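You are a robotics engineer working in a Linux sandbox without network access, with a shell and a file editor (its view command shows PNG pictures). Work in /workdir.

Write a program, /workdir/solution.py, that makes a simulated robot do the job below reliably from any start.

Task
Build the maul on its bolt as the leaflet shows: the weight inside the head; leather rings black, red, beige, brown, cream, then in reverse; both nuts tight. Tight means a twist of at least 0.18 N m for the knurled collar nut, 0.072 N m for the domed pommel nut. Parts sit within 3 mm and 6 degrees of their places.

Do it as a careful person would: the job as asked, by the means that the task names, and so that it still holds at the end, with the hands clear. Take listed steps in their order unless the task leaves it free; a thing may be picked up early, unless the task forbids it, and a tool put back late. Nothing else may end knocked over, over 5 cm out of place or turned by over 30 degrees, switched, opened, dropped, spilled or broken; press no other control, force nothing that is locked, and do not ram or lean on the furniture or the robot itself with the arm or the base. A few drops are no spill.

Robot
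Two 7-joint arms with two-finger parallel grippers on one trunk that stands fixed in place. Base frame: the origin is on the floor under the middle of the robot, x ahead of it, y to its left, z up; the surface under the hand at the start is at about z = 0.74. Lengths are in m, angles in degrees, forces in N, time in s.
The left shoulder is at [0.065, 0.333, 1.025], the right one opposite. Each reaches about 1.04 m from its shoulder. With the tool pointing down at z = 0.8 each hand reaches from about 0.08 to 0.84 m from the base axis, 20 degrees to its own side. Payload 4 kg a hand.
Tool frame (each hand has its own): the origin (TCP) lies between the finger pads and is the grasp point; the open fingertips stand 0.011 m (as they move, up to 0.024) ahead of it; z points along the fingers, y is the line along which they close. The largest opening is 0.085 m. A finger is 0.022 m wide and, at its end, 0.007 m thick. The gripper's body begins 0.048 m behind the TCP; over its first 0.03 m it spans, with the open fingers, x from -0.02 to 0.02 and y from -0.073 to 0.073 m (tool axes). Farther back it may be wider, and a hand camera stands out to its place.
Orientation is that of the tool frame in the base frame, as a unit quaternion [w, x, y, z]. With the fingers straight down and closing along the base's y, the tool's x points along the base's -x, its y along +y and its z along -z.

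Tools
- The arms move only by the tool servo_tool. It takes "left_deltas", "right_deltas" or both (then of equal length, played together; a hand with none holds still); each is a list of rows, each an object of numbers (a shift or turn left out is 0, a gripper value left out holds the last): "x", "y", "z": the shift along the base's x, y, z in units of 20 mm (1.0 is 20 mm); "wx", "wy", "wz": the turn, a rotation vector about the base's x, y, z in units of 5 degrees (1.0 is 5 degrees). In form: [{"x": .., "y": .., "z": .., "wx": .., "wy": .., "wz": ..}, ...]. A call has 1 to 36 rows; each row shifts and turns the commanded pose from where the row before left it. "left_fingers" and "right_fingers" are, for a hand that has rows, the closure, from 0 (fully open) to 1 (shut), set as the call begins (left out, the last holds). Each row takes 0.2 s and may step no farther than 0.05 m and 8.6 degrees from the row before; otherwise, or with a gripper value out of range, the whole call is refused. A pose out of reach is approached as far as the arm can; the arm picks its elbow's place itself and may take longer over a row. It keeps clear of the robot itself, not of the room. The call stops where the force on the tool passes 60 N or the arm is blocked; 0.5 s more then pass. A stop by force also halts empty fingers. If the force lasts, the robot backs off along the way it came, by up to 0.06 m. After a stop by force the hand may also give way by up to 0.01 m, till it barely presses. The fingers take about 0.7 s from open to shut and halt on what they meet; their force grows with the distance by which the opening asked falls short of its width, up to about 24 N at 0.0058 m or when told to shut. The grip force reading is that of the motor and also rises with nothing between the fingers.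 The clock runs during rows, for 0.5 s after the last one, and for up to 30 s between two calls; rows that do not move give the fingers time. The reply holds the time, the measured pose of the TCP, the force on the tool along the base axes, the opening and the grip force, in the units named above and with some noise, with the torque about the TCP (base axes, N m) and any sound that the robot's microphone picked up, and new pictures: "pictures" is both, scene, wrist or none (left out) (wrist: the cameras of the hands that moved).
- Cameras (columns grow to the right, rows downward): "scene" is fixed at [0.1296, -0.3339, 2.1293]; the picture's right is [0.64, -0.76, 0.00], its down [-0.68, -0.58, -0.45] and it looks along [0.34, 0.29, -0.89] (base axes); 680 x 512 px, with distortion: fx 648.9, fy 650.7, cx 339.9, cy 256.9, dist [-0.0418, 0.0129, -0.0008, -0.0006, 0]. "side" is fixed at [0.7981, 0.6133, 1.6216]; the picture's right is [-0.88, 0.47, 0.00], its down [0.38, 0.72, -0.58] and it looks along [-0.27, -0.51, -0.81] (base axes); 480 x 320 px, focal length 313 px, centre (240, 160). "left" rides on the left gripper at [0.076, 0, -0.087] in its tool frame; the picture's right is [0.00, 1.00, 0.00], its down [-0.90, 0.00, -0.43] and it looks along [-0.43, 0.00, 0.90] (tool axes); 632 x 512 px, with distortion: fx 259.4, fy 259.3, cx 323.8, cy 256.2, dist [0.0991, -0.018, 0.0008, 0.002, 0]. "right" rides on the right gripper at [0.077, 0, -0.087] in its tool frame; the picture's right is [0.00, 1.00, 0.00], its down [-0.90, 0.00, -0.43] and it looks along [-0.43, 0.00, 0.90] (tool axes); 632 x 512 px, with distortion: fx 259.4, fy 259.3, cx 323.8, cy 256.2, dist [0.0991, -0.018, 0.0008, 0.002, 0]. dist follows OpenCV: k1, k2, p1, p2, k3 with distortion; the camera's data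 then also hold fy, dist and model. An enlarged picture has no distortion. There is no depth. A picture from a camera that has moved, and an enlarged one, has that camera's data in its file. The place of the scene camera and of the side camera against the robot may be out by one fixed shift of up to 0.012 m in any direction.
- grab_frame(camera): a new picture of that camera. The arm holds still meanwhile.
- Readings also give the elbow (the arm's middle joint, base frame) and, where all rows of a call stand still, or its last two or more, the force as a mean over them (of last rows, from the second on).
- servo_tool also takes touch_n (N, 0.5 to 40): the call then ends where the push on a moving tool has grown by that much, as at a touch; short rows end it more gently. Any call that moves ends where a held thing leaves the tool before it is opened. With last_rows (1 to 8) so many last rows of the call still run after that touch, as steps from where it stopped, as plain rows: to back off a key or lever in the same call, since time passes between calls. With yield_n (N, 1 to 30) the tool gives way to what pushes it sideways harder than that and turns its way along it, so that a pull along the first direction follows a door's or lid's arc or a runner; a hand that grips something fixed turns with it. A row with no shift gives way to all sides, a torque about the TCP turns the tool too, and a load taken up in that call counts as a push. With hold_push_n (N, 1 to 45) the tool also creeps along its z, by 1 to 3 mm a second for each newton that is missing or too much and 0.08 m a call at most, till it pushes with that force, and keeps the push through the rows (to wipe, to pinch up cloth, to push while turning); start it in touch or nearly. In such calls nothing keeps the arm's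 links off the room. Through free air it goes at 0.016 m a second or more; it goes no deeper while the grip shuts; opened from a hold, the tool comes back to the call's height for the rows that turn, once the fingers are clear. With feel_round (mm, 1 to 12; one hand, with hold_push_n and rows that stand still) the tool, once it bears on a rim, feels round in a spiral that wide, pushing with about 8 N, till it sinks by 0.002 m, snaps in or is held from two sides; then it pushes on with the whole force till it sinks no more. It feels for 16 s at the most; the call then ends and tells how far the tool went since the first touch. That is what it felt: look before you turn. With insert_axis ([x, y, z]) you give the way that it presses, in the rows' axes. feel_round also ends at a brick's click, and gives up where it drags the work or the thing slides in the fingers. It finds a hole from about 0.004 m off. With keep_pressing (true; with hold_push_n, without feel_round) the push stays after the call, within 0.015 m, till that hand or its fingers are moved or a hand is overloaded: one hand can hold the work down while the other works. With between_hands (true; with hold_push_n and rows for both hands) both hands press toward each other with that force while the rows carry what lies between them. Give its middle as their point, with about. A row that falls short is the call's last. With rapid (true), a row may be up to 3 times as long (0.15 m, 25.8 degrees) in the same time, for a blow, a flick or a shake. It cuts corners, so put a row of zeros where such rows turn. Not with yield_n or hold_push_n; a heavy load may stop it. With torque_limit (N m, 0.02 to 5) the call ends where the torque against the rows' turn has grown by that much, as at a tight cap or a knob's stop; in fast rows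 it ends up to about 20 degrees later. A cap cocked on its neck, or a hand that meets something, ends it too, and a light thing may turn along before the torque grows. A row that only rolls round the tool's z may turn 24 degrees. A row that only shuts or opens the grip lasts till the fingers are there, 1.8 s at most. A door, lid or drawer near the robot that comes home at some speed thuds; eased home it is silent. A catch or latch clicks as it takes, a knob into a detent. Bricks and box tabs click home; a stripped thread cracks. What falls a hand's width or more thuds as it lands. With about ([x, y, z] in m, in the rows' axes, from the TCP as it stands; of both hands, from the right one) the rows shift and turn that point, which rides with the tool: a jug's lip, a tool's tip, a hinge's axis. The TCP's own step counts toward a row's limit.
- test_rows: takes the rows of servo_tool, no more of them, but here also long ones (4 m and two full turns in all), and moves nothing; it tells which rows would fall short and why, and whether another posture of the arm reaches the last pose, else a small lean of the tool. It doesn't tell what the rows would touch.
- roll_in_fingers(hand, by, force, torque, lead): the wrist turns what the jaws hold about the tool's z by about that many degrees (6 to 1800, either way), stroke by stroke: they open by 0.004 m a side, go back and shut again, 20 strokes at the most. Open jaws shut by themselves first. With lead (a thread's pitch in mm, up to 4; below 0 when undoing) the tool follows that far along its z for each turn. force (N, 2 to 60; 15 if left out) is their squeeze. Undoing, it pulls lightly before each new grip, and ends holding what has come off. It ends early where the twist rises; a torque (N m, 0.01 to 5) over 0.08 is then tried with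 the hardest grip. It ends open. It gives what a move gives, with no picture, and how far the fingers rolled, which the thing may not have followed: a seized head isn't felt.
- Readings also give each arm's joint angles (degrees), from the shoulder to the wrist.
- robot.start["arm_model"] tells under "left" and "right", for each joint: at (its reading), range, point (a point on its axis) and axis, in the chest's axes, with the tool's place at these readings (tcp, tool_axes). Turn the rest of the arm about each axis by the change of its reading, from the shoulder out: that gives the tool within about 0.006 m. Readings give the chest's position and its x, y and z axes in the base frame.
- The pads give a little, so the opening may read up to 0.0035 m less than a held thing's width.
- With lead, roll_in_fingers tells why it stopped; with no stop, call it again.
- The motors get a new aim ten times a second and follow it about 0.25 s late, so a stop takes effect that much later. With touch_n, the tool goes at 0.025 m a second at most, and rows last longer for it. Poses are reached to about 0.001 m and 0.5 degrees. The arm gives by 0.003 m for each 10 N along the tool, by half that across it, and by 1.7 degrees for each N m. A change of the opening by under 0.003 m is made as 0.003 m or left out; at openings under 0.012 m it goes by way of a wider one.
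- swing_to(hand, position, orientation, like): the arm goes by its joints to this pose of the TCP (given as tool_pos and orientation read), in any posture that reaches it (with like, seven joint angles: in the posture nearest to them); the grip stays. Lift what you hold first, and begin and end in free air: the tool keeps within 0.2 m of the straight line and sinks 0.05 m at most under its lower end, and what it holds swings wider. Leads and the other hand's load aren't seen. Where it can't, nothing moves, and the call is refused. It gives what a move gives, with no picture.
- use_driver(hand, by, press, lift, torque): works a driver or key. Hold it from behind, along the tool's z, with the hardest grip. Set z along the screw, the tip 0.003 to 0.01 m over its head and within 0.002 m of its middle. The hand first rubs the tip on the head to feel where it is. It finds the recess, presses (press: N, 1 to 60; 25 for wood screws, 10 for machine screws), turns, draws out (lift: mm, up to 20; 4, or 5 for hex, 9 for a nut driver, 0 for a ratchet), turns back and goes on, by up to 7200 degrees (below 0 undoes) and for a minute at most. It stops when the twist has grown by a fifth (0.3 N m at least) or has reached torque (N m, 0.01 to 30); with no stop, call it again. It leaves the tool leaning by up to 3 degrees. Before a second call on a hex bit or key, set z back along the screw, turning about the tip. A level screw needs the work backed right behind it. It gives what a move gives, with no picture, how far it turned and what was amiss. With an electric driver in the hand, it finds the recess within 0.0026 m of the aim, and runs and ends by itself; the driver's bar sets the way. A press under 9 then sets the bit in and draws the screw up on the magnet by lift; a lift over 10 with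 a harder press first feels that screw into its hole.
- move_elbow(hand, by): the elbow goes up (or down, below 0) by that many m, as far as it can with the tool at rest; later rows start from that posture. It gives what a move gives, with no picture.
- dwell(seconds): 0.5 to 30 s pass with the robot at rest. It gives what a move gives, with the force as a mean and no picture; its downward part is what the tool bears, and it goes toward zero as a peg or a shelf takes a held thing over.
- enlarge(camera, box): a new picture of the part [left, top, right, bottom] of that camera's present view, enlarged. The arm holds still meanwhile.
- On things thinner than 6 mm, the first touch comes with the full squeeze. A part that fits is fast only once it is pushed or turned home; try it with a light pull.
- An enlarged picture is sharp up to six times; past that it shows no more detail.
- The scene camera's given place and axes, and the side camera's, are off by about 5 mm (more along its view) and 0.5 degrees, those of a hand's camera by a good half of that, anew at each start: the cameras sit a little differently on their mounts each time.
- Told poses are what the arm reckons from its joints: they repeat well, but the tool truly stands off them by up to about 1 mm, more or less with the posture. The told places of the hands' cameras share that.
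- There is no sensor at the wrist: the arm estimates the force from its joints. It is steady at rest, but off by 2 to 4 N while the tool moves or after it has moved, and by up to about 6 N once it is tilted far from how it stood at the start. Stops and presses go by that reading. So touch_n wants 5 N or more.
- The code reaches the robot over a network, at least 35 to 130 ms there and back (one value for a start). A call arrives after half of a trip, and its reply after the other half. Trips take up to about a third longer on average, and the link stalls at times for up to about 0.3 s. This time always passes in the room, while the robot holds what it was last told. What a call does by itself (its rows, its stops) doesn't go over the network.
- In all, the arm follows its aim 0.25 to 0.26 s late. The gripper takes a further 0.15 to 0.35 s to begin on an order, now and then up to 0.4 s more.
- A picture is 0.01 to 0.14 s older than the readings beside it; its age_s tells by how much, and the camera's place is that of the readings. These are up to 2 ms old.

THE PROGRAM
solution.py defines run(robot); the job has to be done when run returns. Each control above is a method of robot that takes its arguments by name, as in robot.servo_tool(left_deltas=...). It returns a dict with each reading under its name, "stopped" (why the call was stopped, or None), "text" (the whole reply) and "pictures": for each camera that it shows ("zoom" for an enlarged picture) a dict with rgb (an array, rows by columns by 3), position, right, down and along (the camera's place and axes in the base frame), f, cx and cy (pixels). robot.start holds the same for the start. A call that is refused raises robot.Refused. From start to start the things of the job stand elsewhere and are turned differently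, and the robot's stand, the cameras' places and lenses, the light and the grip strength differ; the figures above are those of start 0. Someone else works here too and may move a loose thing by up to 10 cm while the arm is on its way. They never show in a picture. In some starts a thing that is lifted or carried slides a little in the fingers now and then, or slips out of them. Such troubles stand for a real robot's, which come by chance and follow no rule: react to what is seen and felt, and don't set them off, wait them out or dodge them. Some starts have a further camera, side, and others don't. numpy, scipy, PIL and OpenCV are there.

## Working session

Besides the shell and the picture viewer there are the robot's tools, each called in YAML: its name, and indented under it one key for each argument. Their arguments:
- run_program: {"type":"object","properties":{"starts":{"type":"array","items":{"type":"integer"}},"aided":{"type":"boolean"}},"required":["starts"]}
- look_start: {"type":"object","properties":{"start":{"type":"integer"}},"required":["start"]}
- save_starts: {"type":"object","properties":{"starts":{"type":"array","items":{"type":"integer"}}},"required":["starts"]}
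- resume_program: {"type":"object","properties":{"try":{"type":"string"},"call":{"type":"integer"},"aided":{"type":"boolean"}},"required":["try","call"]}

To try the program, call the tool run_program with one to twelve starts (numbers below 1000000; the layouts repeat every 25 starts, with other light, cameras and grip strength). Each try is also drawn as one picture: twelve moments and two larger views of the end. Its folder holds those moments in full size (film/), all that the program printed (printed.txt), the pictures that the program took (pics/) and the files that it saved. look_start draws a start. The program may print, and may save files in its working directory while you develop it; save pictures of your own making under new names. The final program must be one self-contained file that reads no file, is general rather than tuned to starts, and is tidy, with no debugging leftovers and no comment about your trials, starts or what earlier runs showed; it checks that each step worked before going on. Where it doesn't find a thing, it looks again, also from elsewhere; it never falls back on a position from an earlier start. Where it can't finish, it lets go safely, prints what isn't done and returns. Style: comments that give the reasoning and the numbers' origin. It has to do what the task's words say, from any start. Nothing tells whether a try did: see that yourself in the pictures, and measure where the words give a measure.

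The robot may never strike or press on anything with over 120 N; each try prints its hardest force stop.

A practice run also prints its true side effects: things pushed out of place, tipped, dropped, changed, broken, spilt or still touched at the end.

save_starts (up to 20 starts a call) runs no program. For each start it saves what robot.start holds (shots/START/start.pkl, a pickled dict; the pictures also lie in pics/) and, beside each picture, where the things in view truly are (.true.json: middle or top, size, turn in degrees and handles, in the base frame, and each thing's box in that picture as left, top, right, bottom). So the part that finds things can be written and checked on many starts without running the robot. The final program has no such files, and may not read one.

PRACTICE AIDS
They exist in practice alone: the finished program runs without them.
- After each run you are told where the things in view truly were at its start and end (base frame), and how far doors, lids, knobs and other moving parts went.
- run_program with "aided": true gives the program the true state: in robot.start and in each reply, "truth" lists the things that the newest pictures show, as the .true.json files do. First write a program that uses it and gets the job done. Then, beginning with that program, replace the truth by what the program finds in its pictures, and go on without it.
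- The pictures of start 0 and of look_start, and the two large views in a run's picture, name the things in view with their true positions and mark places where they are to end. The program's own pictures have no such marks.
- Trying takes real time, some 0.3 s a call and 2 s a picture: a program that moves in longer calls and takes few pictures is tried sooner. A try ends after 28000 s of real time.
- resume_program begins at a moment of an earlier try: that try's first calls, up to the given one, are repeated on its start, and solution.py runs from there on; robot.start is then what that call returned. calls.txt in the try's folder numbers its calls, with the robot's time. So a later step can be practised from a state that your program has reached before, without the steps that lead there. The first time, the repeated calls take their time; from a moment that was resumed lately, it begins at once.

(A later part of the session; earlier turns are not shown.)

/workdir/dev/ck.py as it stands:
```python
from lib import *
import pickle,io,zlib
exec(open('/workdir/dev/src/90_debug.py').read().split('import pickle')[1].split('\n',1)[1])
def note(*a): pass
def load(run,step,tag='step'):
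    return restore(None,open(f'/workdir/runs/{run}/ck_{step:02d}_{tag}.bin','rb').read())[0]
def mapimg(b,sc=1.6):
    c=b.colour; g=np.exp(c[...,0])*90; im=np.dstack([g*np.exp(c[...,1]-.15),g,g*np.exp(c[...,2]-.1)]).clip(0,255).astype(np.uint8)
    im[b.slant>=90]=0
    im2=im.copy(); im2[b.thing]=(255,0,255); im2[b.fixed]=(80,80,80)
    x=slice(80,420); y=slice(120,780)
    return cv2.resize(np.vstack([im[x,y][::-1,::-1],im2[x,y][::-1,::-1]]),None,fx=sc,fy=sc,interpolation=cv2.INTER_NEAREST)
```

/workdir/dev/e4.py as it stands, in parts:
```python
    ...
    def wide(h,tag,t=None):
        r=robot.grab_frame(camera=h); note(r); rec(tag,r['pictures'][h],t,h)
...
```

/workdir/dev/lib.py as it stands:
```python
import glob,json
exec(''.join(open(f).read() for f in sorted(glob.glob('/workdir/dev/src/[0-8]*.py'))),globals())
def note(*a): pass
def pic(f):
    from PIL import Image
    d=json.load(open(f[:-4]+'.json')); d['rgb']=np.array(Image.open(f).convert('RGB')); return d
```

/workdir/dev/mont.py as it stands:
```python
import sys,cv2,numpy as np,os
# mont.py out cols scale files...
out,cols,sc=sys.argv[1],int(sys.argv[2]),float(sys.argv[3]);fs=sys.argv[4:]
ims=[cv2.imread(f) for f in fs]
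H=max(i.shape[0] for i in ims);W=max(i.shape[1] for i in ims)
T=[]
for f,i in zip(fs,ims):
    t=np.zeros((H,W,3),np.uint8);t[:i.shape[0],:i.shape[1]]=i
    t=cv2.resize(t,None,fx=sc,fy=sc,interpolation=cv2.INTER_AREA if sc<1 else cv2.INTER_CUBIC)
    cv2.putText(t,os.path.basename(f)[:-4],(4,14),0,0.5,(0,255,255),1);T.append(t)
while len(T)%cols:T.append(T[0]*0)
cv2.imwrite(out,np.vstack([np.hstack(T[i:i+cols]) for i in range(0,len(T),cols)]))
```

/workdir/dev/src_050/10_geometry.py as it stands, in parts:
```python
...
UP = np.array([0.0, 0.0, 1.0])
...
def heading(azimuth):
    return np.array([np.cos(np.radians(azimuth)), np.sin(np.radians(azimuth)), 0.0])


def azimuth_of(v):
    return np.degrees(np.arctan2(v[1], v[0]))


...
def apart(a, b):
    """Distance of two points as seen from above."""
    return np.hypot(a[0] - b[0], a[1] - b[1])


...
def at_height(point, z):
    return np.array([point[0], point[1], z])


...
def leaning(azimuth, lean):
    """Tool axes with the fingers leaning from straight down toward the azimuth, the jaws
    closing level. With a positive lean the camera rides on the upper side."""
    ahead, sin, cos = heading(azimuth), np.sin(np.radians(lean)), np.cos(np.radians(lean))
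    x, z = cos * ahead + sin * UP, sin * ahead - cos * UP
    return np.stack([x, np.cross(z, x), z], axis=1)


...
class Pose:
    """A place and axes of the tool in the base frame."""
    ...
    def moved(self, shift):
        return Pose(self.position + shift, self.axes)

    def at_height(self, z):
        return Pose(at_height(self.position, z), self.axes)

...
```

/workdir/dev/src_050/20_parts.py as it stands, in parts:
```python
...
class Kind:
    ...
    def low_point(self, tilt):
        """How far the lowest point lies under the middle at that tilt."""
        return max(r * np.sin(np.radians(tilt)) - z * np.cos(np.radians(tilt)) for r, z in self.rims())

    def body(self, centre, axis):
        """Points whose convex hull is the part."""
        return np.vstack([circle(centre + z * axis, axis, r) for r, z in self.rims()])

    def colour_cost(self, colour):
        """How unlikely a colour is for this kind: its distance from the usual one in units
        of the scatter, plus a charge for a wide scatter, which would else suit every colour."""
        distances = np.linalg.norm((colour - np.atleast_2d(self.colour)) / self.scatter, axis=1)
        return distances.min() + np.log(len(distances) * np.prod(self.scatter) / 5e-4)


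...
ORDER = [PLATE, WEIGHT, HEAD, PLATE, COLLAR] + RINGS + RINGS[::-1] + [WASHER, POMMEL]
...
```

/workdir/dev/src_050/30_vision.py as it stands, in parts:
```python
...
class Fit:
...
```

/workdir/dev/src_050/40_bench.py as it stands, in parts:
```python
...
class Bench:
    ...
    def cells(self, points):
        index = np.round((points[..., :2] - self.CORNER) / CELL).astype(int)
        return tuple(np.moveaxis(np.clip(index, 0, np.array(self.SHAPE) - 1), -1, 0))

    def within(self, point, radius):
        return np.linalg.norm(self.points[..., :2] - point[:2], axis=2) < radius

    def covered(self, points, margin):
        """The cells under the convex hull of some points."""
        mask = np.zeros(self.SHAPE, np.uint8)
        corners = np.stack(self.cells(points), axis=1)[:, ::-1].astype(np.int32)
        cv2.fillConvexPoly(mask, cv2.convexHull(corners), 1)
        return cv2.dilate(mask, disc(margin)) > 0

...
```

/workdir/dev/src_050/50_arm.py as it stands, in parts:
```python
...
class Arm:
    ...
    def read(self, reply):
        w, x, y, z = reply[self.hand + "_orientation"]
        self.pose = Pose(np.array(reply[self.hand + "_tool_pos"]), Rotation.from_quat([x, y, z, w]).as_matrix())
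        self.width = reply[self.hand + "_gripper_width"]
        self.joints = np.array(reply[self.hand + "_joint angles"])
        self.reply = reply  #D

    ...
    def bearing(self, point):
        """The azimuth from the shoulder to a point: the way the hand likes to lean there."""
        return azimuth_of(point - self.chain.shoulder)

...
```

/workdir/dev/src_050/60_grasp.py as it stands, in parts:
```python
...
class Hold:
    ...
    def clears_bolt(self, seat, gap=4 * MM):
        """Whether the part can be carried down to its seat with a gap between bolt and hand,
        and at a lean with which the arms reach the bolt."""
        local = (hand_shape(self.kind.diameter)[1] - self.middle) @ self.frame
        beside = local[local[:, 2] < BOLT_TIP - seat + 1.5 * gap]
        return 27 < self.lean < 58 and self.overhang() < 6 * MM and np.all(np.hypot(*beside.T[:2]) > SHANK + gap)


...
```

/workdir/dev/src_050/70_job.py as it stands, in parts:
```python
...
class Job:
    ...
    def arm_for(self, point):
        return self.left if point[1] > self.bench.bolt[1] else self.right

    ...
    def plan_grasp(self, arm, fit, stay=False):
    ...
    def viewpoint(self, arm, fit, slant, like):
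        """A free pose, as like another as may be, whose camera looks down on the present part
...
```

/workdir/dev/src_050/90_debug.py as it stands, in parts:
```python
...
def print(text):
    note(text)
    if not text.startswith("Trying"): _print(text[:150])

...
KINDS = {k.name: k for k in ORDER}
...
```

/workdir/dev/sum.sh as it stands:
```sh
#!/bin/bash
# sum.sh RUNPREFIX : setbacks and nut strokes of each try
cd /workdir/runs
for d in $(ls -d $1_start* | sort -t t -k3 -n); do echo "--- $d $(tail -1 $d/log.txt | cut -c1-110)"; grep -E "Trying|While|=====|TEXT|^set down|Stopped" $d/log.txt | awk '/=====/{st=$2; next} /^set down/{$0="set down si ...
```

run_program:
  starts: [2477,6215]

```text
start 2477: the program ran to its end; ended at 1423 s after 920 calls; force stops 0; side effects: none; picture: runs/051_start2477/film.png
truly, at the start (base frame, m): brass head plate middle [0.625, 0.258, 0.759], turned -87.0 degrees; nylon head middle [0.735, 0.265, 0.774], turned -121.0 degrees; brass head plate middle [0.718, 0.182, 0.759], turned -87.0 degrees; steel weight middle [0.568, 0.162, 0.774], turned 112.0 degrees; black leather ring middle [0.506, -0.466, 0.753], turned -18.0 degrees; red leather ring middle [0.495, 0.254, 0.753], turned 148.0 degrees; beige leather ring middle [0.663, -0.279, 0.753], turned -57.0 degrees; brown leather ring middle [0.604, 0.104, 0.753], turned 152.0 degrees; cream leather ring middle [0.599, -0.351, 0.753], turned -101.0 degrees; cream leather ring middle [0.488, 0.114, 0.75], turned -88.0 degrees; brown leather ring middle [0.37, -0.248, 0.745], turned -128.0 degrees; beige leather ring middle [0.73, -0.33, 0.753], turned 64.0 degrees; red leather ring middle [0.505, -0.236, 0.753], turned -143.0 degrees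; black leather ring middle [0.444, 0.172, 0.745], turned 166.0 degrees; butt washer middle [0.62, -0.427, 0.758], turned -84.0 degrees; knurled collar nut middle [0.737, 0.067, 0.754], turned -4.0 degrees
truly, at the end (base frame, m): brass head plate middle [0.625, -0.071, 0.825], turned -117.0 degrees; nylon head middle [0.625, -0.071, 0.796], turned -153.0 degrees; brass head plate middle [0.625, -0.07, 0.767], turned -127.0 degrees; steel weight middle [0.625, -0.071, 0.796], turned 95.0 degrees; black leather ring middle [0.506, -0.466, 0.753], turned -18.0 degrees; red leather ring middle [0.625, -0.07, 0.855], turned 170.0 degrees; beige leather ring middle [0.625, -0.07, 0.865], turned -6.0 degrees; brown leather ring middle [0.625, -0.07, 0.875], turned 140.0 degrees; cream leather ring middle [0.625, -0.07, 0.895], turned -74.0 degrees; cream leather ring middle [0.625, -0.07, 0.885], turned 10.0 degrees; brown leather ring middle [0.625, -0.07, 0.905], turned 163.0 degrees; beige leather ring middle [0.625, -0.07, 0.915], turned 82.0 degrees; red leather ring middle [0.624, -0.07, 0.925], turned -72.0 degrees; black leather ring middle [0.625, -0.07, 0.845], turned 95.0 degrees; butt washer middle [0.62, -0.427, 0.758], turned -84.0 degrees; knurled collar nut middle [0.625, -0.07, 0.834], turned -25.0 degrees
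Stopped: the black ring would not go on. Not done: black ring, butt washer, pommel nut.

start 6215: the program ran to its end; ended at 1723 s after 989 calls; force stops 0; side effects: none; picture: runs/051_start6215/film.png
truly, at the start (base frame, m): brass head plate middle [0.675, 0.225, 0.759], turned -90.0 degrees; nylon head middle [0.824, 0.269, 0.771], turned 159.0 degrees; brass head plate middle [0.765, 0.145, 0.759], turned -90.0 degrees; steel weight middle [0.722, -0.015, 0.755], turned -176.0 degrees; black leather ring middle [0.416, -0.304, 0.745], turned -130.0 degrees; red leather ring middle [0.598, 0.032, 0.753], turned -101.0 degrees; beige leather ring middle [0.788, -0.296, 0.753], turned 89.0 degrees; brown leather ring middle [0.787, 0.054, 0.753], turned -91.0 degrees; cream leather ring middle [0.678, -0.427, 0.753], turned 144.0 degrees; cream leather ring middle [0.46, 0.085, 0.745], turned -175.0 degrees; brown leather ring middle [0.48, -0.258, 0.745], turned -31.0 degrees; beige leather ring middle [0.623, -0.279, 0.753], turned -30.0 degrees; red leather ring middle [0.408, -0.396, 0.745], turned 165.0 degrees; black leather ring middle [0.579, 0.139, 0.753], turned -118.0 degrees; butt washer middle [0.682, -0.484, 0.758], turned -90.0 degrees; knurled collar nut middle [0.646, 0.152, 0.754], turned -86.0 degrees
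truly, at the end (base frame, m): brass head plate middle [0.675, -0.121, 0.767], turned -120.0 degrees; nylon head middle [0.675, -0.122, 0.796], turned -56.0 degrees; brass head plate middle [0.675, -0.121, 0.825], turned -122.0 degrees; steel weight middle [0.675, -0.121, 0.796], turned 43.0 degrees; black leather ring middle [0.675, -0.121, 0.934], turned 158.0 degrees; red leather ring middle [0.675, -0.121, 0.855], turned -117.0 degrees; beige leather ring middle [0.675, -0.121, 0.914], turned 95.0 degrees; brown leather ring middle [0.675, -0.121, 0.905], turned -119.0 degrees; cream leather ring middle [0.675, -0.121, 0.895], turned 163.0 degrees; cream leather ring middle [0.675, -0.121, 0.885], turned 158.0 degrees; brown leather ring middle [0.675, -0.121, 0.875], turned -88.0 degrees; beige leather ring middle [0.675, -0.121, 0.865], turned -22.0 degrees; red leather ring middle [0.675, -0.121, 0.924], turned 68.0 degrees; black leather ring middle [0.675, -0.121, 0.845], turned -142.0 degrees; butt washer middle [0.675, -0.121, 0.942], turned -80.0 degrees; knurled collar nut middle [0.675, -0.121, 0.834], turned -125.0 degrees
The maul is built and both nuts are tight.
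```

```bash
cd /workdir/runs; awk '/===== 14/{p=1} p' 051_start2477/log.txt | head -40 | cut -c1-170; echo; awk '/===== 1 /{p=1} /===== 2 /{p=0} p' 051_start6215/log.txt | cut -c1-170; grep -E "weight" 051_start6215/log.txt | head -3; ../dev/sum.sh 051
```

```text
===== 14 black ring 1007.2 1092.7
checkpoint 14 step t 1092.7
identify black ring [503.2 -467.4 746.5] 5.85 0.74  colour [-71.1 23.0 14.6]
identify black ring [617.2 -428.1 755.7] 13.9 0.438  colour [30.3 22.8 13.9]
identify black ring [626.6 249.4 762.0] 89.9 0.407  colour [12.2 38.0 -13.8]
identify black ring [715.0 189.5 762.2] 89.1 0.47  colour [19.3 35.8 -12.8]
closer [713.7 189.5 754.1] 86.6 0.423 
closer [718.3 188.8 754.0] 89.9 0.466 
  foot 728.6 740.0
final [718.8 188.9 742.1] 90.0 0.506 
Trying again: there is no room round the black ring.
identify black ring [714.8 189.4 762.1] 89.9 0.465  colour [19.0 35.6 -12.3]
closer [713.7 189.7 754.2] 86.4 0.428 
closer [718.1 188.9 754.0] 89.9 0.465 
  foot 729.0 740.0
final [718.5 189.0 742.6] 89.9 0.502 
Trying again: there is no room round the black ring.
identify black ring [714.8 189.3 762.1] 89.5 0.463  colour [18.2 36.0 -12.2]
closer [713.7 189.5 754.2] 86.3 0.425 
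closer [718.5 189.0 754.0] 89.9 0.464 
  foot 728.0 740.0
final [719.0 189.2 741.6] 89.9 0.539 
Trying again: there is no room round the black ring.
identify black ring [717.3 189.4 762.1] 89.8 0.462  colour [18.3 35.5 -12.9]
closer [713.7 189.6 754.1] 86.4 0.428 
closer [713.6 188.3 770.0] 89.9 0.434 
  foot 735.5 740.0
final [718.7 188.8 749.5] 89.7 0.425 
Trying again: there is no room round the black ring.
identify black ring [715.0 189.5 762.0] 89.4 0.467  colour [18.9 35.5 -12.5]
closer [713.6 190.0 754.2] 86.7 0.422 
closer [718.4 188.9 754.0] 89.9 0.464 
  foot 727.6 740.0
final [719.0 189.0 741.3] 90.0 0.55 
Trying again: there is no room round the black ring.
identify black ring [715.0 189.0 762.2] 89.2 0.454  colour [19.6 35.8 -12.3]
closer [713.7 189.6 754.2] 86.4 0.429 
closer [718.7 188.7 754.1] 89.5 0.458 
  foot 727.3 740.0
final [719.3 188.9 741.1] 89.7 0.551 

===== 1 steel weight 118.5 70.2
checkpoint 1 step t 118.5
identify steel weight [722.5 -17.7 755.0] 89.8 0.605  colour [-19.1 18.6 14.8]
closer [722.6 -16.5 755.3] 86.8 0.697 
closer [723.0 -17.1 754.6] 89.7 0.756 
  foot 738.7 740.0
final [723.0 -17.1 754.6] 89.6 0.751 
grasp left az 121.6 lean 50 roll -6.97e-17 overhang -21.5
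in hand [-0.1 -0.0 1.7] 50.4 0.776 w 0.0295 
swing refused 3 [10.4 56.2 -4.3 28.4 -34.3 84.1 -105.9] [35.7 35.9 -0.4 76.3 -1.2 17.5 1.7]
line up [0.0 0.0 0.1] 50.4 0.881 tip [0.1 -0.5 0.0] 0.854
  lowered 976.5 short 0 F [-3.6 -2.9 -2.4] 
  lowered 869.0 short 0 F [-3.7 -4.2 -2.0] 
  lowered 861.0 short 0 F [-2.9 -2.4 -0.2] 
  lowered 796.7 short 0 F [-5.7 0.1 -0.6] 
on bolt [0.2 -0.8 -0.7] 0.592 
identify steel weight [677.5 -487.3 776.7] 13.5 0.222  colour [46.4 19.3 19.1]
identify steel weight [722.9 -17.3 755.0] 87.3 0.628  colour [-14.5 19.2 14.8]
===== 1 steel weight 118.5 70.2
--- 051_start2477 Stopped: the black ring would not go on. Not done: black ring, butt washer, pommel nut.
   20x 14: there is no room round the black ring.
   1x 14: Stopped: the black ring would not go on. Not done: black ring, butt washer, pommel nut.
| 2174/15 2176/1 2177/1 2179/1 2180/0 2184/3 2186/2 | 
--- 051_start6215 The maul is built and both nuts are tight.
   1x 2: TEXT heard: thud
   1x 2: the nylon head slipped out of the fingers.
   1x 2: set down side False
   1x 6: TEXT heard: thud
   1x 6: the red ring slipped out of the fingers.
| 2115/30 2165/20 2182/16 2182/0 2184/1 2185/1 2190/4 2193/2 | | 1957/6 1964/7 2018/23 2118/10 2122/4 2127/4 2131/4 2133/2 2135/2 2137/1 
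```

```bash
cd /workdir; ls view >/dev/null; python3 dev/mont.py view/m.png 4 0.6 runs/050_start6215/pics/{101_left,102_zoom,107_zoom,109_zoom,122_left,123_zoom,125_left,126_zoom}.png
```

```text
(no output)
```

View /workdir/view/m.png

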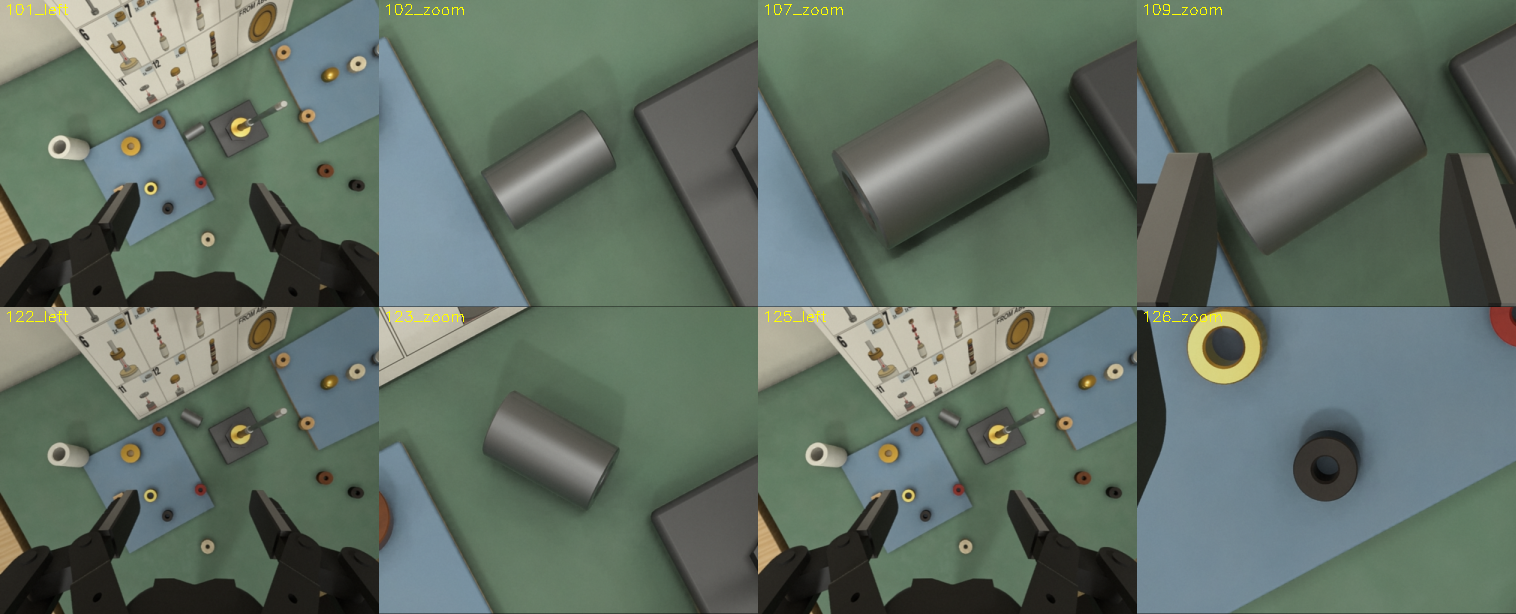

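```bash
cd /workdir/dev; cat > t20.py <<'E'
from ck import *
import re,glob
rows=[]
for f in sorted(glob.glob('/workdir/runs/0[3-5][0-9]_start*/log.txt')):
    L=open(f).read().split('\n')
    for i,l in enumerate(L):
        m=re.match(r'identify (\w+ \w+) \[(.*?)\] (\S+) (\S+) (\{.*\})? ?colour \[(.*?)\]',l)
        if not m: continue
        k=KINDS[m[1]]; tilt=float(m[3]); sc=float(m[4]); col=np.array(m[6].split(),float)/100
        cost=k.colour_cost(col); best=min(o.colour_cost(col) for o in ORDER)
        nxt=L[i+1]
        acc=nxt.startswith('closer') or nxt.startswith('swing')
        out=''
        if acc:
            for l2 in L[i+1:i+14]:
                if l2.startswith('in hand') or l2.startswith('set down'): out='OK';break
                if l2.startswith('Trying'): out=l2[14:60];break
        rows.append((f.split('/')[3],k.name,tilt,sc,cost,best,acc,out,m[2]))
ok=[r for r in rows if r[7]=='OK']
print(len(rows),len(ok))
for k in KINDS:
    a=np.array([(r[3],r[4]) for r in ok if r[1]==k and r[2]<50])
    print(k,len(a),'score pct',np.percentile(a[:,0],[0,2,10,50]).round(2),'cost pct',np.percentile(a[:,1],[50,90,98,100]).round(1))
print('lying ok')
for r in ok:
    if r[2]>=50: print(r[0],r[1],r[2],r[3],round(r[4],1))
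print('ok with high cost or low score')
for r in ok:
    if r[2]<50 and (r[4]>5 or r[3]<0.6): print(r[0],r[1],r[2],r[3],round(r[4],1),round(r[5],1))
print('accepted, not ok')
seen=set()
for r in rows:
    if r[6] and r[7]!='OK' and (r[0],r[1]) not in seen: seen.add((r[0],r[1])); print(r[0],r[1],r[2],r[3],round(r[4],1),round(r[5],1),r[7],r[8])
E
OMP_NUM_THREADS=1 python3 t20.py
```

```text
1008 642
brass plate 82 score pct [0.51 0.52 0.56 0.62] cost pct [3.3 3.8 4.3 4.8]
steel weight 30 score pct [0.56 0.57 0.65 0.7 ] cost pct [0.7 0.9 1.5 1.5]
nylon head 55 score pct [0.57 0.62 0.65 0.68] cost pct [0.3 0.7 0.9 1.5]
collar nut 37 score pct [0.5  0.51 0.54 0.68] cost pct [3.2 3.7 4.1 4.5]
black ring 70 score pct [0.66 0.7  0.71 0.78] cost pct [0.7 1.  1.4 1.7]
red ring 71 score pct [0.72 0.73 0.75 0.79] cost pct [1.5 1.9 2.1 2.4]
beige ring 68 score pct [0.65 0.65 0.69 0.71] cost pct [0.5 1.2 2.2 2.4]
brown ring 67 score pct [0.67 0.69 0.73 0.79] cost pct [1.1 1.5 1.7 1.9]
cream ring 68 score pct [0.54 0.59 0.6  0.65] cost pct [0.7 1.4 1.9 2.1]
butt washer 31 score pct [0.54 0.54 0.54 0.56] cost pct [1.2 1.6 1.9 2. ]
pommel nut 45 score pct [0.55 0.56 0.56 0.6 ] cost pct [2.4 3.  3.6 5.8]
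lying ok
037_start5 steel weight 87.9 0.499 0.3
038_start1 collar nut 89.0 0.648 4.2
040_start14 pommel nut 88.1 0.635 5.0
041_start14 pommel nut 88.2 0.565 4.1
042_start14 pommel nut 175.9 0.588 4.0
042_start14 pommel nut 88.5 0.601 3.9
043_start15 steel weight 88.2 0.579 0.6
043_start15 collar nut 89.3 0.533 3.2
043_start17 nylon head 89.8 0.706 0.8
044_start53 steel weight 89.2 0.566 0.7
044_start55 steel weight 88.3 0.578 0.5
044_start62 steel weight 88.3 0.533 0.6
044_start68 steel weight 87.2 0.577 0.8
044_start68 nylon head 89.9 0.899 0.7
044_start70 nylon head 89.9 0.879 1.1
046_start93 steel weight 85.9 0.503 0.5
051_start6215 steel weight 89.8 0.605 0.7
051_start6215 nylon head 90.0 0.605 0.8
ok with high cost or low score
033_start14 butt washer 0.0 0.549 1.0 0.8
033_start14 pommel nut 0.0 0.548 2.3 2.3
033_start14 pommel nut 0.0 0.568 2.3 2.3
033_start16 butt washer 0.0 0.555 1.2 1.2
033_start16 pommel nut 0.0 0.591 2.4 2.4
033_start3 brass plate 0.0 0.595 3.5 3.5
033_start3 brass plate 0.0 0.524 3.6 3.6
033_start4 butt washer 0.0 0.565 1.6 0.0
033_start4 pommel nut 0.0 0.595 3.0 3.0
033_start4 pommel nut 0.0 0.595 2.5 2.5
033_start5 brass plate 0.0 0.576 3.0 2.7
040_start14 pommel nut 0.0 0.558 2.2 2.2
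042_start14 pommel nut 0.0 0.572 2.1 2.1
043_start0 cream ring 6.26 0.597 -0.1 -0.1
043_start0 butt washer 0.0 0.566 0.9 0.9
043_start0 pommel nut 0.0 0.568 2.4 2.4
043_start11 brass plate 0.0 0.552 3.1 3.1
043_start11 brass plate 0.0 0.588 3.7 3.5
043_start11 butt washer 0.0 0.569 1.6 1.6
043_start11 pommel nut 0.0 0.567 2.3 2.3
043_start13 brass plate 0.0 0.583 3.6 3.6
043_start13 butt washer 0.0 0.553 1.3 1.1
043_start13 pommel nut 0.0 0.581 2.7 2.7
043_start15 brass plate 0.0 0.541 3.0 2.7
043_start15 brass plate 0.0 0.599 4.1 4.1
043_start15 butt washer 0.0 0.537 1.5 1.5
043_start17 brass plate 0.0 0.578 3.9 3.4
043_start17 butt washer 0.0 0.575 1.4 1.4
043_start2 brass plate 0.0 0.556 3.1 3.1
043_start2 brass plate 0.0 0.576 3.1 3.1
043_start2 collar nut 0.0 0.55 3.3 2.8
043_start2 butt washer 0.0 0.559 0.9 0.8
043_start21 brass plate 0.0 0.552 2.9 2.6
043_start21 butt washer 0.0 0.536 1.2 1.2
043_start21 pommel nut 0.0 0.559 2.6 2.6
043_start8 brass plate 0.0 0.592 3.8 3.6
043_start8 collar nut 0.0 0.531 3.0 2.6
043_start8 butt washer 0.0 0.579 2.0 1.0
044_start53 brass plate 0.0 0.592 2.8 2.8
044_start53 butt washer 0.0 0.581 1.0 0.9
044_start53 pommel nut 0.0 0.572 3.1 2.8
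044_start55 butt washer 0.0 0.541 0.8 0.8
044_start55 pommel nut 0.0 0.584 2.6 2.6
044_start59 butt washer 0.0 0.588 0.7 0.7
044_start59 pommel nut 0.0 0.588 2.2 2.2
044_start60 brass plate 0.0 0.558 3.3 2.8
044_start60 cream ring 0.0 0.58 1.2 1.1
044_start60 butt washer 0.0 0.562 0.6 0.6
044_start60 pommel nut 0.0 0.556 2.9 2.9
044_start62 brass plate 0.0 0.569 2.8 2.5
044_start62 steel weight 0.0 0.578 1.5 0.5
044_start62 brass plate 0.0 0.559 3.4 3.4
044_start62 collar nut 0.0 0.508 2.7 2.7
044_start62 butt washer 0.0 0.557 1.3 1.3
044_start62 pommel nut 0.0 0.584 2.3 2.3
044_start64 brass plate 0.0 0.576 2.9 2.9
044_start64 steel weight 0.0 0.564 1.5 0.4
044_start64 cream ring 8.32 0.595 0.6 0.6
044_start64 butt washer 0.0 0.555 1.5 1.5
044_start68 brass plate 0.0 0.556 3.8 3.5
044_start69 butt washer 0.0 0.542 1.2 1.2
044_start69 pommel nut 0.0 0.573 2.3 2.3
044_start70 brass plate 0.0 0.508 2.9 2.9
044_start70 brass plate 0.0 0.509 3.0 3.0
044_start70 collar nut 0.0 0.504 2.9 2.6
044_start70 butt washer 0.0 0.562 1.6 0.8
044_start74 brass plate 0.0 0.597 2.9 2.9
044_start74 butt washer 0.0 0.578 1.2 0.9
044_start74 pommel nut 0.0 0.579 3.1 3.1
045_start68 brass plate 0.0 0.524 4.8 1.2
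046_start51 nylon head 0.0 0.568 0.3 0.3
046_start51 butt washer 0.0 0.574 1.3 0.7
046_start54 brass plate 0.0 0.589 3.1 3.1
046_start54 butt washer 0.0 0.538 1.1 0.9
046_start56 brass plate 0.0 0.577 3.5 3.5
046_start56 butt washer 0.0 0.564 1.3 1.3
046_start56 pommel nut 0.0 0.595 2.4 2.4
046_start57 butt washer 0.0 0.567 0.9 0.9
046_start66 butt washer 0.0 0.544 1.2 1.2
046_start66 pommel nut 0.0 0.572 2.2 2.2
046_start72 butt washer 0.0 0.568 1.1 0.7
046_start72 pommel nut 0.0 0.622 5.8 3.3
046_start73 brass plate 0.0 0.59 3.3 3.3
046_start73 brass plate 0.0 0.59 3.0 2.7
046_start73 collar nut 0.0 0.535 3.0 3.0
046_start73 butt washer 0.0 0.575 1.8 1.8
046_start73 pommel nut 0.0 0.597 2.6 2.6
046_start89 brass plate 0.0 0.583 3.0 3.0
046_start89 butt washer 0.0 0.561 0.8 0.8
046_start89 pommel nut 0.0 0.563 2.2 2.2
046_start92 brass plate 0.0 0.548 2.5 2.5
046_start92 brass plate 0.0 0.598 2.4 2.2
046_start92 cream ring 8.31 0.543 2.1 1.8
046_start92 butt washer 0.0 0.553 1.7 1.7
046_start92 pommel nut 0.0 0.568 2.4 2.4
046_start93 brass plate 0.0 0.586 3.1 2.6
046_start93 brass plate 0.0 0.579 2.9 2.5
046_start93 butt washer 0.0 0.562 1.1 1.1
051_start6215 brass plate 0.0 0.59 3.0 3.0
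051_start6215 brass plate 0.0 0.595 3.2 2.8
051_start6215 butt washer 0.0 0.559 1.1 1.0
051_start6215 pommel nut 0.0 0.581 2.2 2.2
accepted, not ok
033_start1 collar nut 0.0 0.728 3.4 3.4 the collar nut slipped out of the fingers. 575.3 171.9 754.0
033_start16 collar nut 0.0 0.778 2.5 2.2 the collar nut slipped out of the fingers. 568.8 96.6 754.1
033_start18 steel weight 85.5 0.552 0.4 0.4 the steel weight is no longer where it was. 621.2 184.7 767.3
033_start3 steel weight 85.2 0.563 0.7 0.7 the steel weight is no longer where it was. 635.1 -30.5 766.3
033_start5 steel weight 87.4 0.5 0.3 0.3 the steel weight is no longer where it was. 694.7 -8.4 764.4
043_start11 nylon head 13.7 0.659 0.5 0.5 the nylon head is no longer where it was. 772.9 267.1 771.7
043_start13 steel weight 0.0 0.763 0.7 0.7 the steel weight slipped out of the fingers. 605.1 223.0 774.0
043_start15 steel weight 88.9 0.545 0.7 0.7 the steel weight slipped out of the fingers. 722.4 -13.6 754.9
043_start17 collar nut 0.0 0.642 3.2 3.2 the collar nut slipped out of the fingers. 643.6 225.0 754.0
043_start17 black ring 0.0 0.769 0.8 0.8 the black ring slipped out of the fingers. 505.4 126.1 752.9
043_start21 nylon head 12.8 0.677 0.7 0.7 the fingers met something beside the nylon hea 747.3 285.3 771.2
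044_start64 steel weight 0.0 0.549 1.5 0.4 the steel weight slipped out of the fingers. 534.9 -101.6 765.9
044_start64 brown ring 0.0 0.726 1.2 1.2 there is no room round the brown ring. 633.1 4.7 753.0
044_start64 red ring 9.03 0.801 1.6 1.6 the fingers shut to 0.0 mm on the red ring. 566.6 -434.2 755.9
044_start68 nylon head 0.0 0.733 0.3 0.3 the nylon head is no longer where it was. 498.6 140.4 766.2
044_start69 black ring 0.0 0.775 0.8 0.8 the fingers shut to 0.0 mm on the black ring. 523.1 250.1 753.0
044_start70 nylon head 16.8 0.694 0.8 0.8 the fingers met something beside the nylon hea 741.4 261.7 772.3
046_start54 nylon head 0.0 0.683 0.4 0.4 the nylon head is no longer where it was. 814.5 277.6 774.2
046_start56 red ring 0.0 0.771 1.4 1.4 the red ring is no longer where it was. 370.7 164.1 745.0
046_start89 beige ring 0.0 0.707 0.2 0.2 the fingers shut to 0.0 mm on the beige ring. 744.3 -445.4 753.1
046_start92 collar nut 0.0 0.621 3.0 1.6 the collar nut slipped out of the fingers. 642.8 222.8 754.0
051_start2477 black ring 89.1 0.47 7.7 0.5 there is no room round the black ring. 715.0 189.5 762.2
```

```bash
cd /workdir/runs/051_start2477; awk '$2>1090 && $2<1125' calls.txt; ls -t pics | grep png | sort -n | awk -F_ '$1>900' | head -150 | tr '\n' ' '
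```

```text
666 1090.8 s servo_tool
667 1092.7 s servo_tool
668 1092.8 s enlarge
669 1094.2 s servo_tool
670 1096.8 s swing_to
671 1098.1 s servo_tool
672 1098.2 s grab_frame
673 1098.4 s enlarge
674 1102.5 s swing_to
675 1102.6 s grab_frame
676 1105.0 s swing_to
677 1105.0 s grab_frame
678 1105.3 s enlarge
679 1107.5 s swing_to
680 1109.3 s swing_to
681 1109.4 s grab_frame
682 1109.7 s enlarge
683 1110.2 s enlarge
684 1112.8 s servo_tool
685 1115.2 s swing_to
686 1117.3 s servo_tool
687 1117.4 s enlarge
688 1118.8 s servo_tool
689 1118.8 s enlarge
690 1120.5 s servo_tool
691 1122.8 s servo_tool
692 1124.5 s swing_to
901_zoom.png 905_zoom.png 907_zoom.png 912_left.png 913_zoom.png 917_zoom.png 920_zoom.png 925_left.png 926_zoom.png 930_zoom.png 932_zoom.png 937_left.png 938_zoom.png 942_zoom.png 944_zoom.png 949_left.png 950_zoom.png 954_zoom.png 956_zoom.png 961_left.png 962_zoom.png 966_zoom.png 968_zoom.png 973_left.png 974_zoom.png 979_zoom.png 981_zoom.png 
```

```bash
cd /workdir/runs/051_start2477; ls pics | grep png | sort -n | awk -F_ '$1>715 && $1<760' | tr '\n' ' '; cd /workdir; python3 - <<'E'
import re,glob,numpy as np
a=[]
for f in sorted(glob.glob('/workdir/runs/0[4-5][0-9]_start*/log.txt')):
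    L=open(f).read().split('\n')
    for i,l in enumerate(L):
        if l.startswith('final'):
            ok=any(x.startswith('in hand') for x in L[i+1:i+5])
            g=lambda s: s.split(']')[1].split()[:2]
            cl=[x for x in L[max(0,i-5):i] if x.startswith('closer')][-2:]
            idn=[x for x in L[max(0,i-9):i] if x.startswith('identify')][-1:]
            if len(cl)<2 or not idn: continue
            ft=[x for x in L[i-2:i] if 'foot' in x][0].split()
            a.append((ok,' '.join(idn[0].split()[1:3]),float(g(l)[0]),float(g(cl[0])[1]),float(g(cl[1])[1]),float(g(l)[1]),float(ft[1]),float(ft[2]),f.split('/')[3]))
print()
for k in sorted(set(r[1] for r in a)):
    b=np.array([r[3:7] for r in a if r[0] and r[1]==k]); print(k,len(b),'min',b.min(0),'min of max',b[:,:3].max(1).min(), 'max foot',b[:,3].max())
for r in a:
    if r[0] and r[2]>50: print(r)
E
grep -h "^identify" runs/0[4-5]*/log.txt | awk -F']' '{split($2,a," "); if(a[1]>50 && a[2]>0.42) print}' | grep -v -E "weight|head" | cut -c1-110 | sort | uniq | awk '{k=$2$3 int(substr($4,2)/10); if(!(k in s)){s[k]=1; print}}' | head -40
```

```text
720_zoom.png 727_zoom.png 731_right.png 732_zoom.png 734_right.png 736_right.png 737_zoom.png 740_left.png 741_zoom.png 742_zoom.png 746_zoom.png 748_zoom.png 753_left.png 754_zoom.png 758_zoom.png 
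beige ring 60 min [6.420e-01 6.860e-01 6.820e-01 7.388e+02] min of max 0.719 max foot 750.1
black ring 63 min [7.240e-01 6.840e-01 6.850e-01 7.378e+02] min of max 0.765 max foot 750.2
brass plate 67 min [7.160e-01 6.820e-01 3.420e-01 7.376e+02] min of max 0.767 max foot 758.5
brown ring 60 min [7.110e-01 7.560e-01 7.560e-01 7.384e+02] min of max 0.756 max foot 750.0
butt washer 28 min [6.440e-01 8.370e-01 8.410e-01 7.526e+02] min of max 0.841 max foot 757.7
collar nut 32 min [  0.76    0.744   0.747 739.2  ] min of max 0.817 max foot 749.4
cream ring 60 min [6.640e-01 6.650e-01 6.650e-01 7.389e+02] min of max 0.682 max foot 749.8
nylon head 54 min [5.760e-01 6.190e-01 6.180e-01 7.382e+02] min of max 0.619 max foot 751.3
pommel nut 40 min [4.610e-01 5.180e-01 5.130e-01 7.376e+02] min of max 0.582 max foot 756.5
red ring 64 min [  0.784   0.815   0.814 738.   ] min of max 0.815 max foot 751.1
steel weight 32 min [5.750e-01 6.430e-01 4.150e-01 7.299e+02] min of max 0.644 max foot 749.3
(True, 'pommel nut', 87.4, 0.465, 0.585, 0.574, 740.8, 740.0, '040_start14')
(True, 'pommel nut', 87.5, 0.461, 0.581, 0.582, 737.6, 740.0, '041_start14')
(True, 'pommel nut', 87.7, 0.635, 0.602, 0.595, 741.1, 740.0, '042_start14')
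(True, 'steel weight', 88.4, 0.614, 0.711, 0.678, 737.7, 740.0, '043_start15')
(True, 'collar nut', 89.9, 0.854, 0.844, 0.844, 739.5, 740.0, '043_start15')
(True, 'nylon head', 89.8, 0.748, 0.893, 0.893, 740.4, 740.0, '043_start17')
(True, 'steel weight', 89.4, 0.644, 0.643, 0.652, 739.1, 740.0, '044_start53')
(True, 'steel weight', 89.2, 0.708, 0.741, 0.746, 739.6, 740.0, '044_start55')
(True, 'steel weight', 88.6, 0.672, 0.754, 0.424, 729.9, 740.0, '044_start62')
(True, 'steel weight', 90.0, 0.65, 0.735, 0.739, 739.0, 740.0, '044_start68')
(True, 'nylon head', 89.8, 0.905, 0.915, 0.915, 740.2, 740.0, '044_start68')
(True, 'nylon head', 89.9, 0.873, 0.896, 0.896, 739.4, 740.0, '044_start70')
(True, 'steel weight', 89.4, 0.635, 0.644, 0.643, 738.2, 740.0, '046_start93')
(True, 'steel weight', 89.6, 0.697, 0.756, 0.751, 738.7, 740.0, '051_start6215')
(True, 'nylon head', 89.9, 0.613, 0.619, 0.618, 739.9, 740.0, '051_start6215')
identify black ring [714.7 189.2 762.0] 89.4 0.464  colour [18.1 35.6 -12.3]
identify collar nut [510.6 -0.5 756.0] 89.3 0.533 {err 0.6 1.5 0.0 tilt 90 yaw -37.0} colour [-20.0 24.6 -25.5
identify pommel nut [1032.3 -622.4 749.1] 178.4 0.616  colour [5.7 40.1 -62.5]
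identify pommel nut [551.0 -270.7 755.7] 88.1 0.635 {err -0.0 -0.7 -0.3 tilt 90 yaw 7.0} colour [-23.4 29.9 -3
identify pommel nut [587.2 -354.3 756.9] 175.9 0.588 {err 0.2 -0.3 -0.1 tilt 180 yaw 168.0} colour [35.1 21.8 
```

```bash
cd /workdir; python3 dev/mont.py view/m.png 3 0.65 runs/051_start2477/pics/{731_right,732_zoom,740_left,742_zoom,746_zoom,748_zoom}.png
```

```text
(no output)
```

View /workdir/view/m.png

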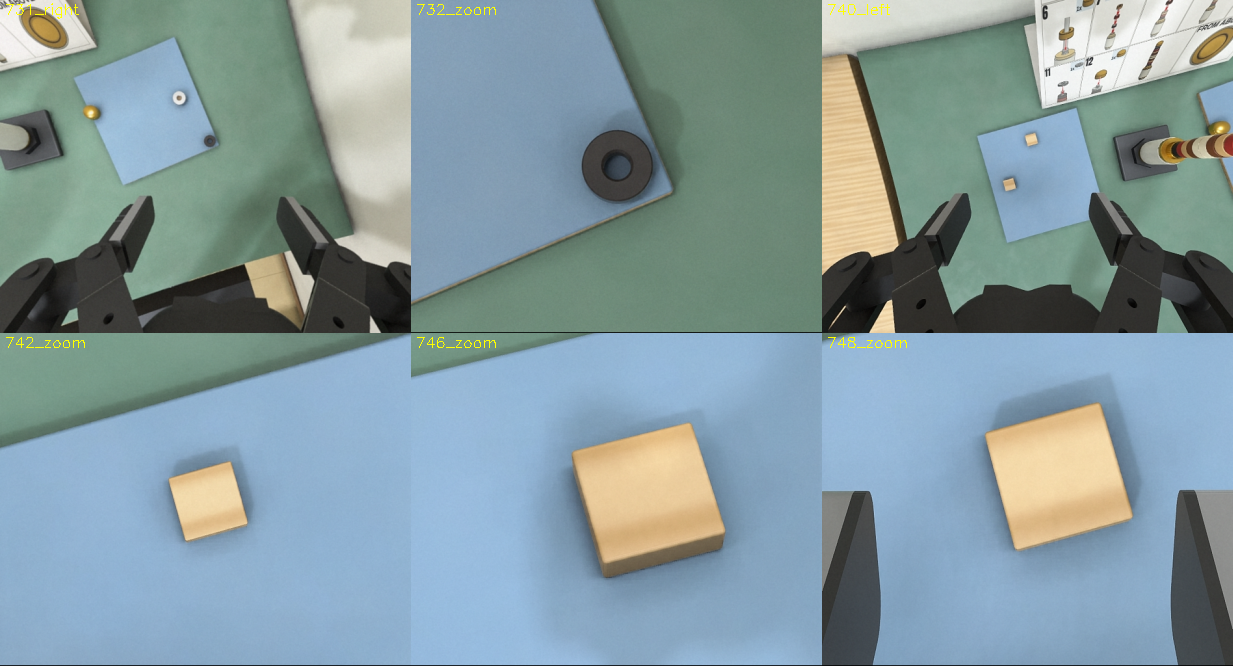

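```bash
cd /workdir/dev; nproc; cat > t21.py <<'E'
from ck import *
import sys,glob,re,time
from multiprocessing import Pool
runs=sorted(d.split('/')[3] for d in glob.glob('/workdir/runs/04[46]_start*/ck_16_step.bin'))+['051_start6215']
def trial(a):
    run,step,lying,seed=a
    job=load(run,step); b=job.bench; k=job.kind
    for nm,v in dict(passed_over=[],doubted=[]).items(): setattr(job,nm,v)
    job.failed=[]; job.new_top=None
    L=open(f'/workdir/runs/{run}/log.txt').read().split(f'===== {step} ')[1]
    p0=np.array(re.search(r'final \[(.*?)\]',L)[1].split(),float)/1000
    rng=np.random.default_rng(seed)
    b.thing&=~b.within(p0,0.045); job.tall.pop(k,None)
    occupied=b.thing|b.fixed|b.jig|(b.points[...,0]<0.33)
    out=[]
    while len(out)<6:
        base=p0 if rng.random()<0.6 else b.bolt
        p=base+rng.uniform(0.02,0.16)*heading(rng.uniform(0,360))
        ax=heading(rng.uniform(0,360)) if lying else UP
        cov=b.covered(k.body(p,ax),0.001)
        if occupied[cov].any() or len(np.unique(b.floor[cov]))>1: continue
        p=at_height(p,b.floor[cov][0]+k.low_point(90 if lying else 0))
        job.wide.eye=p+[0.0,0.0,0.38]
        fit=Fit(p,ax,0.7,job.wide.eye)
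        arm=job.arm_for(p); res='none'
        for hand in (arm, job.right if arm is job.left else job.left):
            if plan:=job.plan_grasp(hand,fit):
                h=plan[1]; res='ends' if h.kind is not k else 'straddle' if h.lean>60 else 'direct' if h.clears_bolt(job.seat) else 'regrasp'
                try:
                    hover=plan[0].moved(0.055*UP)
                    if hover.axes[2,0]<-0.1: hover=job.viewpoint(hand,fit,6,Pose(hover.position,leaning(hand.bearing(p),38)))
                    job.viewpoint(hand,fit,28,hover)
                except Setback: res='noview'
                break
        dist=lambda m: ndimage.distance_transform_edt(~m)[b.cells(p)]*2
        out.append((k.name,lying,res,run,p.round(3),round(azimuth_of(ax)),round(apart(p,b.bolt)*1000),round(dist(b.fixed)),round(dist(b.thing&~b.jig))))
    return out
if __name__=='__main__':
    cases=eval(sys.argv[1])
    jobs=[(r,s,l,i*100+s) for i,r in enumerate(runs) for s,l in cases]
    with Pool(4) as P: res=sum(P.map(trial,jobs),[])
    import collections
    for key in dict.fromkeys((r[0],r[1]) for r in res):
        print(key,dict(collections.Counter(r[2] for r in res if (r[0],r[1])==key)))
    for r in [r for r in res if r[2] in('none','noview')][:45]: print(*r)
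E
time OMP_NUM_THREADS=1 python3 t21.py "[(1,1),(2,1),(3,0),(8,0),(15,0),(16,0),(16,1)]"
```

```text
2
('steel weight', 1) {'direct': 75, 'regrasp': 19, 'none': 26}
('nylon head', 1) {'direct': 53, 'regrasp': 41, 'none': 25, 'noview': 1}
('brass plate', 0) {'direct': 106, 'none': 12, 'regrasp': 2}
('brown ring', 0) {'direct': 112, 'regrasp': 1, 'none': 7}
('butt washer', 0) {'regrasp': 2, 'direct': 114, 'none': 4}
('pommel nut', 0) {'none': 5, 'direct': 115}
('pommel nut', 1) {'none': 54, 'direct': 43, 'regrasp': 23}
butt washer 0 none 044_start53 [ 0.71  -0.138  0.742] 0 85 72 72
pommel nut 0 none 044_start53 [ 0.76  -0.082  0.749] 0 140 22 20
pommel nut 1 none 044_start53 [ 0.716 -0.074  0.755] -97 101 66 64
pommel nut 1 none 044_start53 [ 0.704 -0.014  0.755] -9 132 78 78
nylon head 1 none 044_start55 [ 0.747 -0.021  0.766] 106 124 86 36
nylon head 1 none 044_start55 [ 0.77  -0.038  0.766] 96 127 64 58
brass plate 0 none 044_start55 [ 0.785 -0.035  0.743] 0 140 48 36
brass plate 0 none 044_start55 [ 0.765 -0.13   0.743] 0 92 70 70
brass plate 0 none 044_start55 [ 0.759 -0.126  0.743] 0 85 76 76
pommel nut 1 none 044_start55 [ 0.951 -0.523  0.755] -18 488 88 88
pommel nut 1 none 044_start55 [ 0.776 -0.402  0.763] 64 300 92 92
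pommel nut 1 none 044_start55 [ 0.589 -0.19   0.755] 46 109 242 79
pommel nut 1 none 044_start55 [ 0.709 -0.013  0.755] -62 113 122 122
pommel nut 1 none 044_start55 [ 0.878 -0.486  0.755] -111 418 154 154
nylon head 1 none 044_start59 [0.819 0.329 0.766] -123 357 39 39
brass plate 0 none 044_start59 [0.71  0.045 0.743] 0 88 67 67
butt washer 0 none 044_start59 [0.706 0.074 0.742] 0 93 70 70
pommel nut 1 none 044_start59 [ 0.719 -0.014  0.755] -160 106 55 54
pommel nut 1 none 044_start59 [ 0.619 -0.272  0.763] -19 303 207 24
steel weight 1 none 044_start60 [0.631 0.212 0.763] -26 283 167 30
steel weight 1 none 044_start60 [0.622 0.164 0.763] -115 234 162 28
nylon head 1 none 044_start60 [0.821 0.247 0.766] -110 374 106 77
brass plate 0 none 044_start60 [ 0.718 -0.103  0.743] 0 100 64 64
brass plate 0 none 044_start60 [ 0.722 -0.056  0.743] 0 100 60 60
pommel nut 0 none 044_start60 [ 0.71  -0.103  0.749] 0 92 70 70
pommel nut 1 none 044_start60 [ 0.716 -0.412  0.763] -29 353 145 74
pommel nut 1 none 044_start60 [ 0.71  -0.103  0.755] -32 92 70 70
pommel nut 1 none 044_start60 [ 0.508 -0.25   0.763] -8 213 274 185
pommel nut 1 none 044_start60 [ 0.617 -0.38   0.763] -50 309 193 19
steel weight 1 none 044_start62 [ 0.741 -0.096  0.755] -71 139 40 38
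nylon head 1 none 044_start62 [0.759 0.476 0.766] -179 515 92 34
brown ring 0 none 044_start62 [ 0.733 -0.042  0.745] 0 112 44 44
pommel nut 1 none 044_start62 [ 0.533 -0.276  0.763] -30 270 246 109
steel weight 1 none 044_start64 [ 0.793 -0.114  0.755] -80 131 34 34
steel weight 1 none 044_start64 [ 0.794 -0.171  0.755] -64 120 36 36
nylon head 1 none 044_start64 [ 0.783 -0.165  0.766] -74 109 44 44
nylon head 1 none 044_start64 [0.73  0.323 0.766] 127 495 100 100
nylon head 1 none 044_start64 [0.877 0.233 0.766] -88 450 160 82
brass plate 0 none 044_start64 [ 0.781 -0.143  0.743] 0 110 46 46
brass plate 0 none 044_start64 [ 0.756 -0.215  0.743] 0 95 74 71
butt washer 0 none 044_start64 [ 0.795 -0.171  0.742] 0 121 38 38
pommel nut 1 none 044_start64 [ 0.723 -0.631  0.755] 58 466 182 111
pommel nut 1 none 044_start64 [ 0.771 -0.508  0.763] 56 354 134 78
steel weight 1 none 044_start69 [0.633 0.126 0.763] -148 196 152 16
nylon head 1 none 044_start69 [0.84  0.178 0.766] -165 328 36 36
real	5m5.111s
user	9m55.626s
sys	0m2.205s
```

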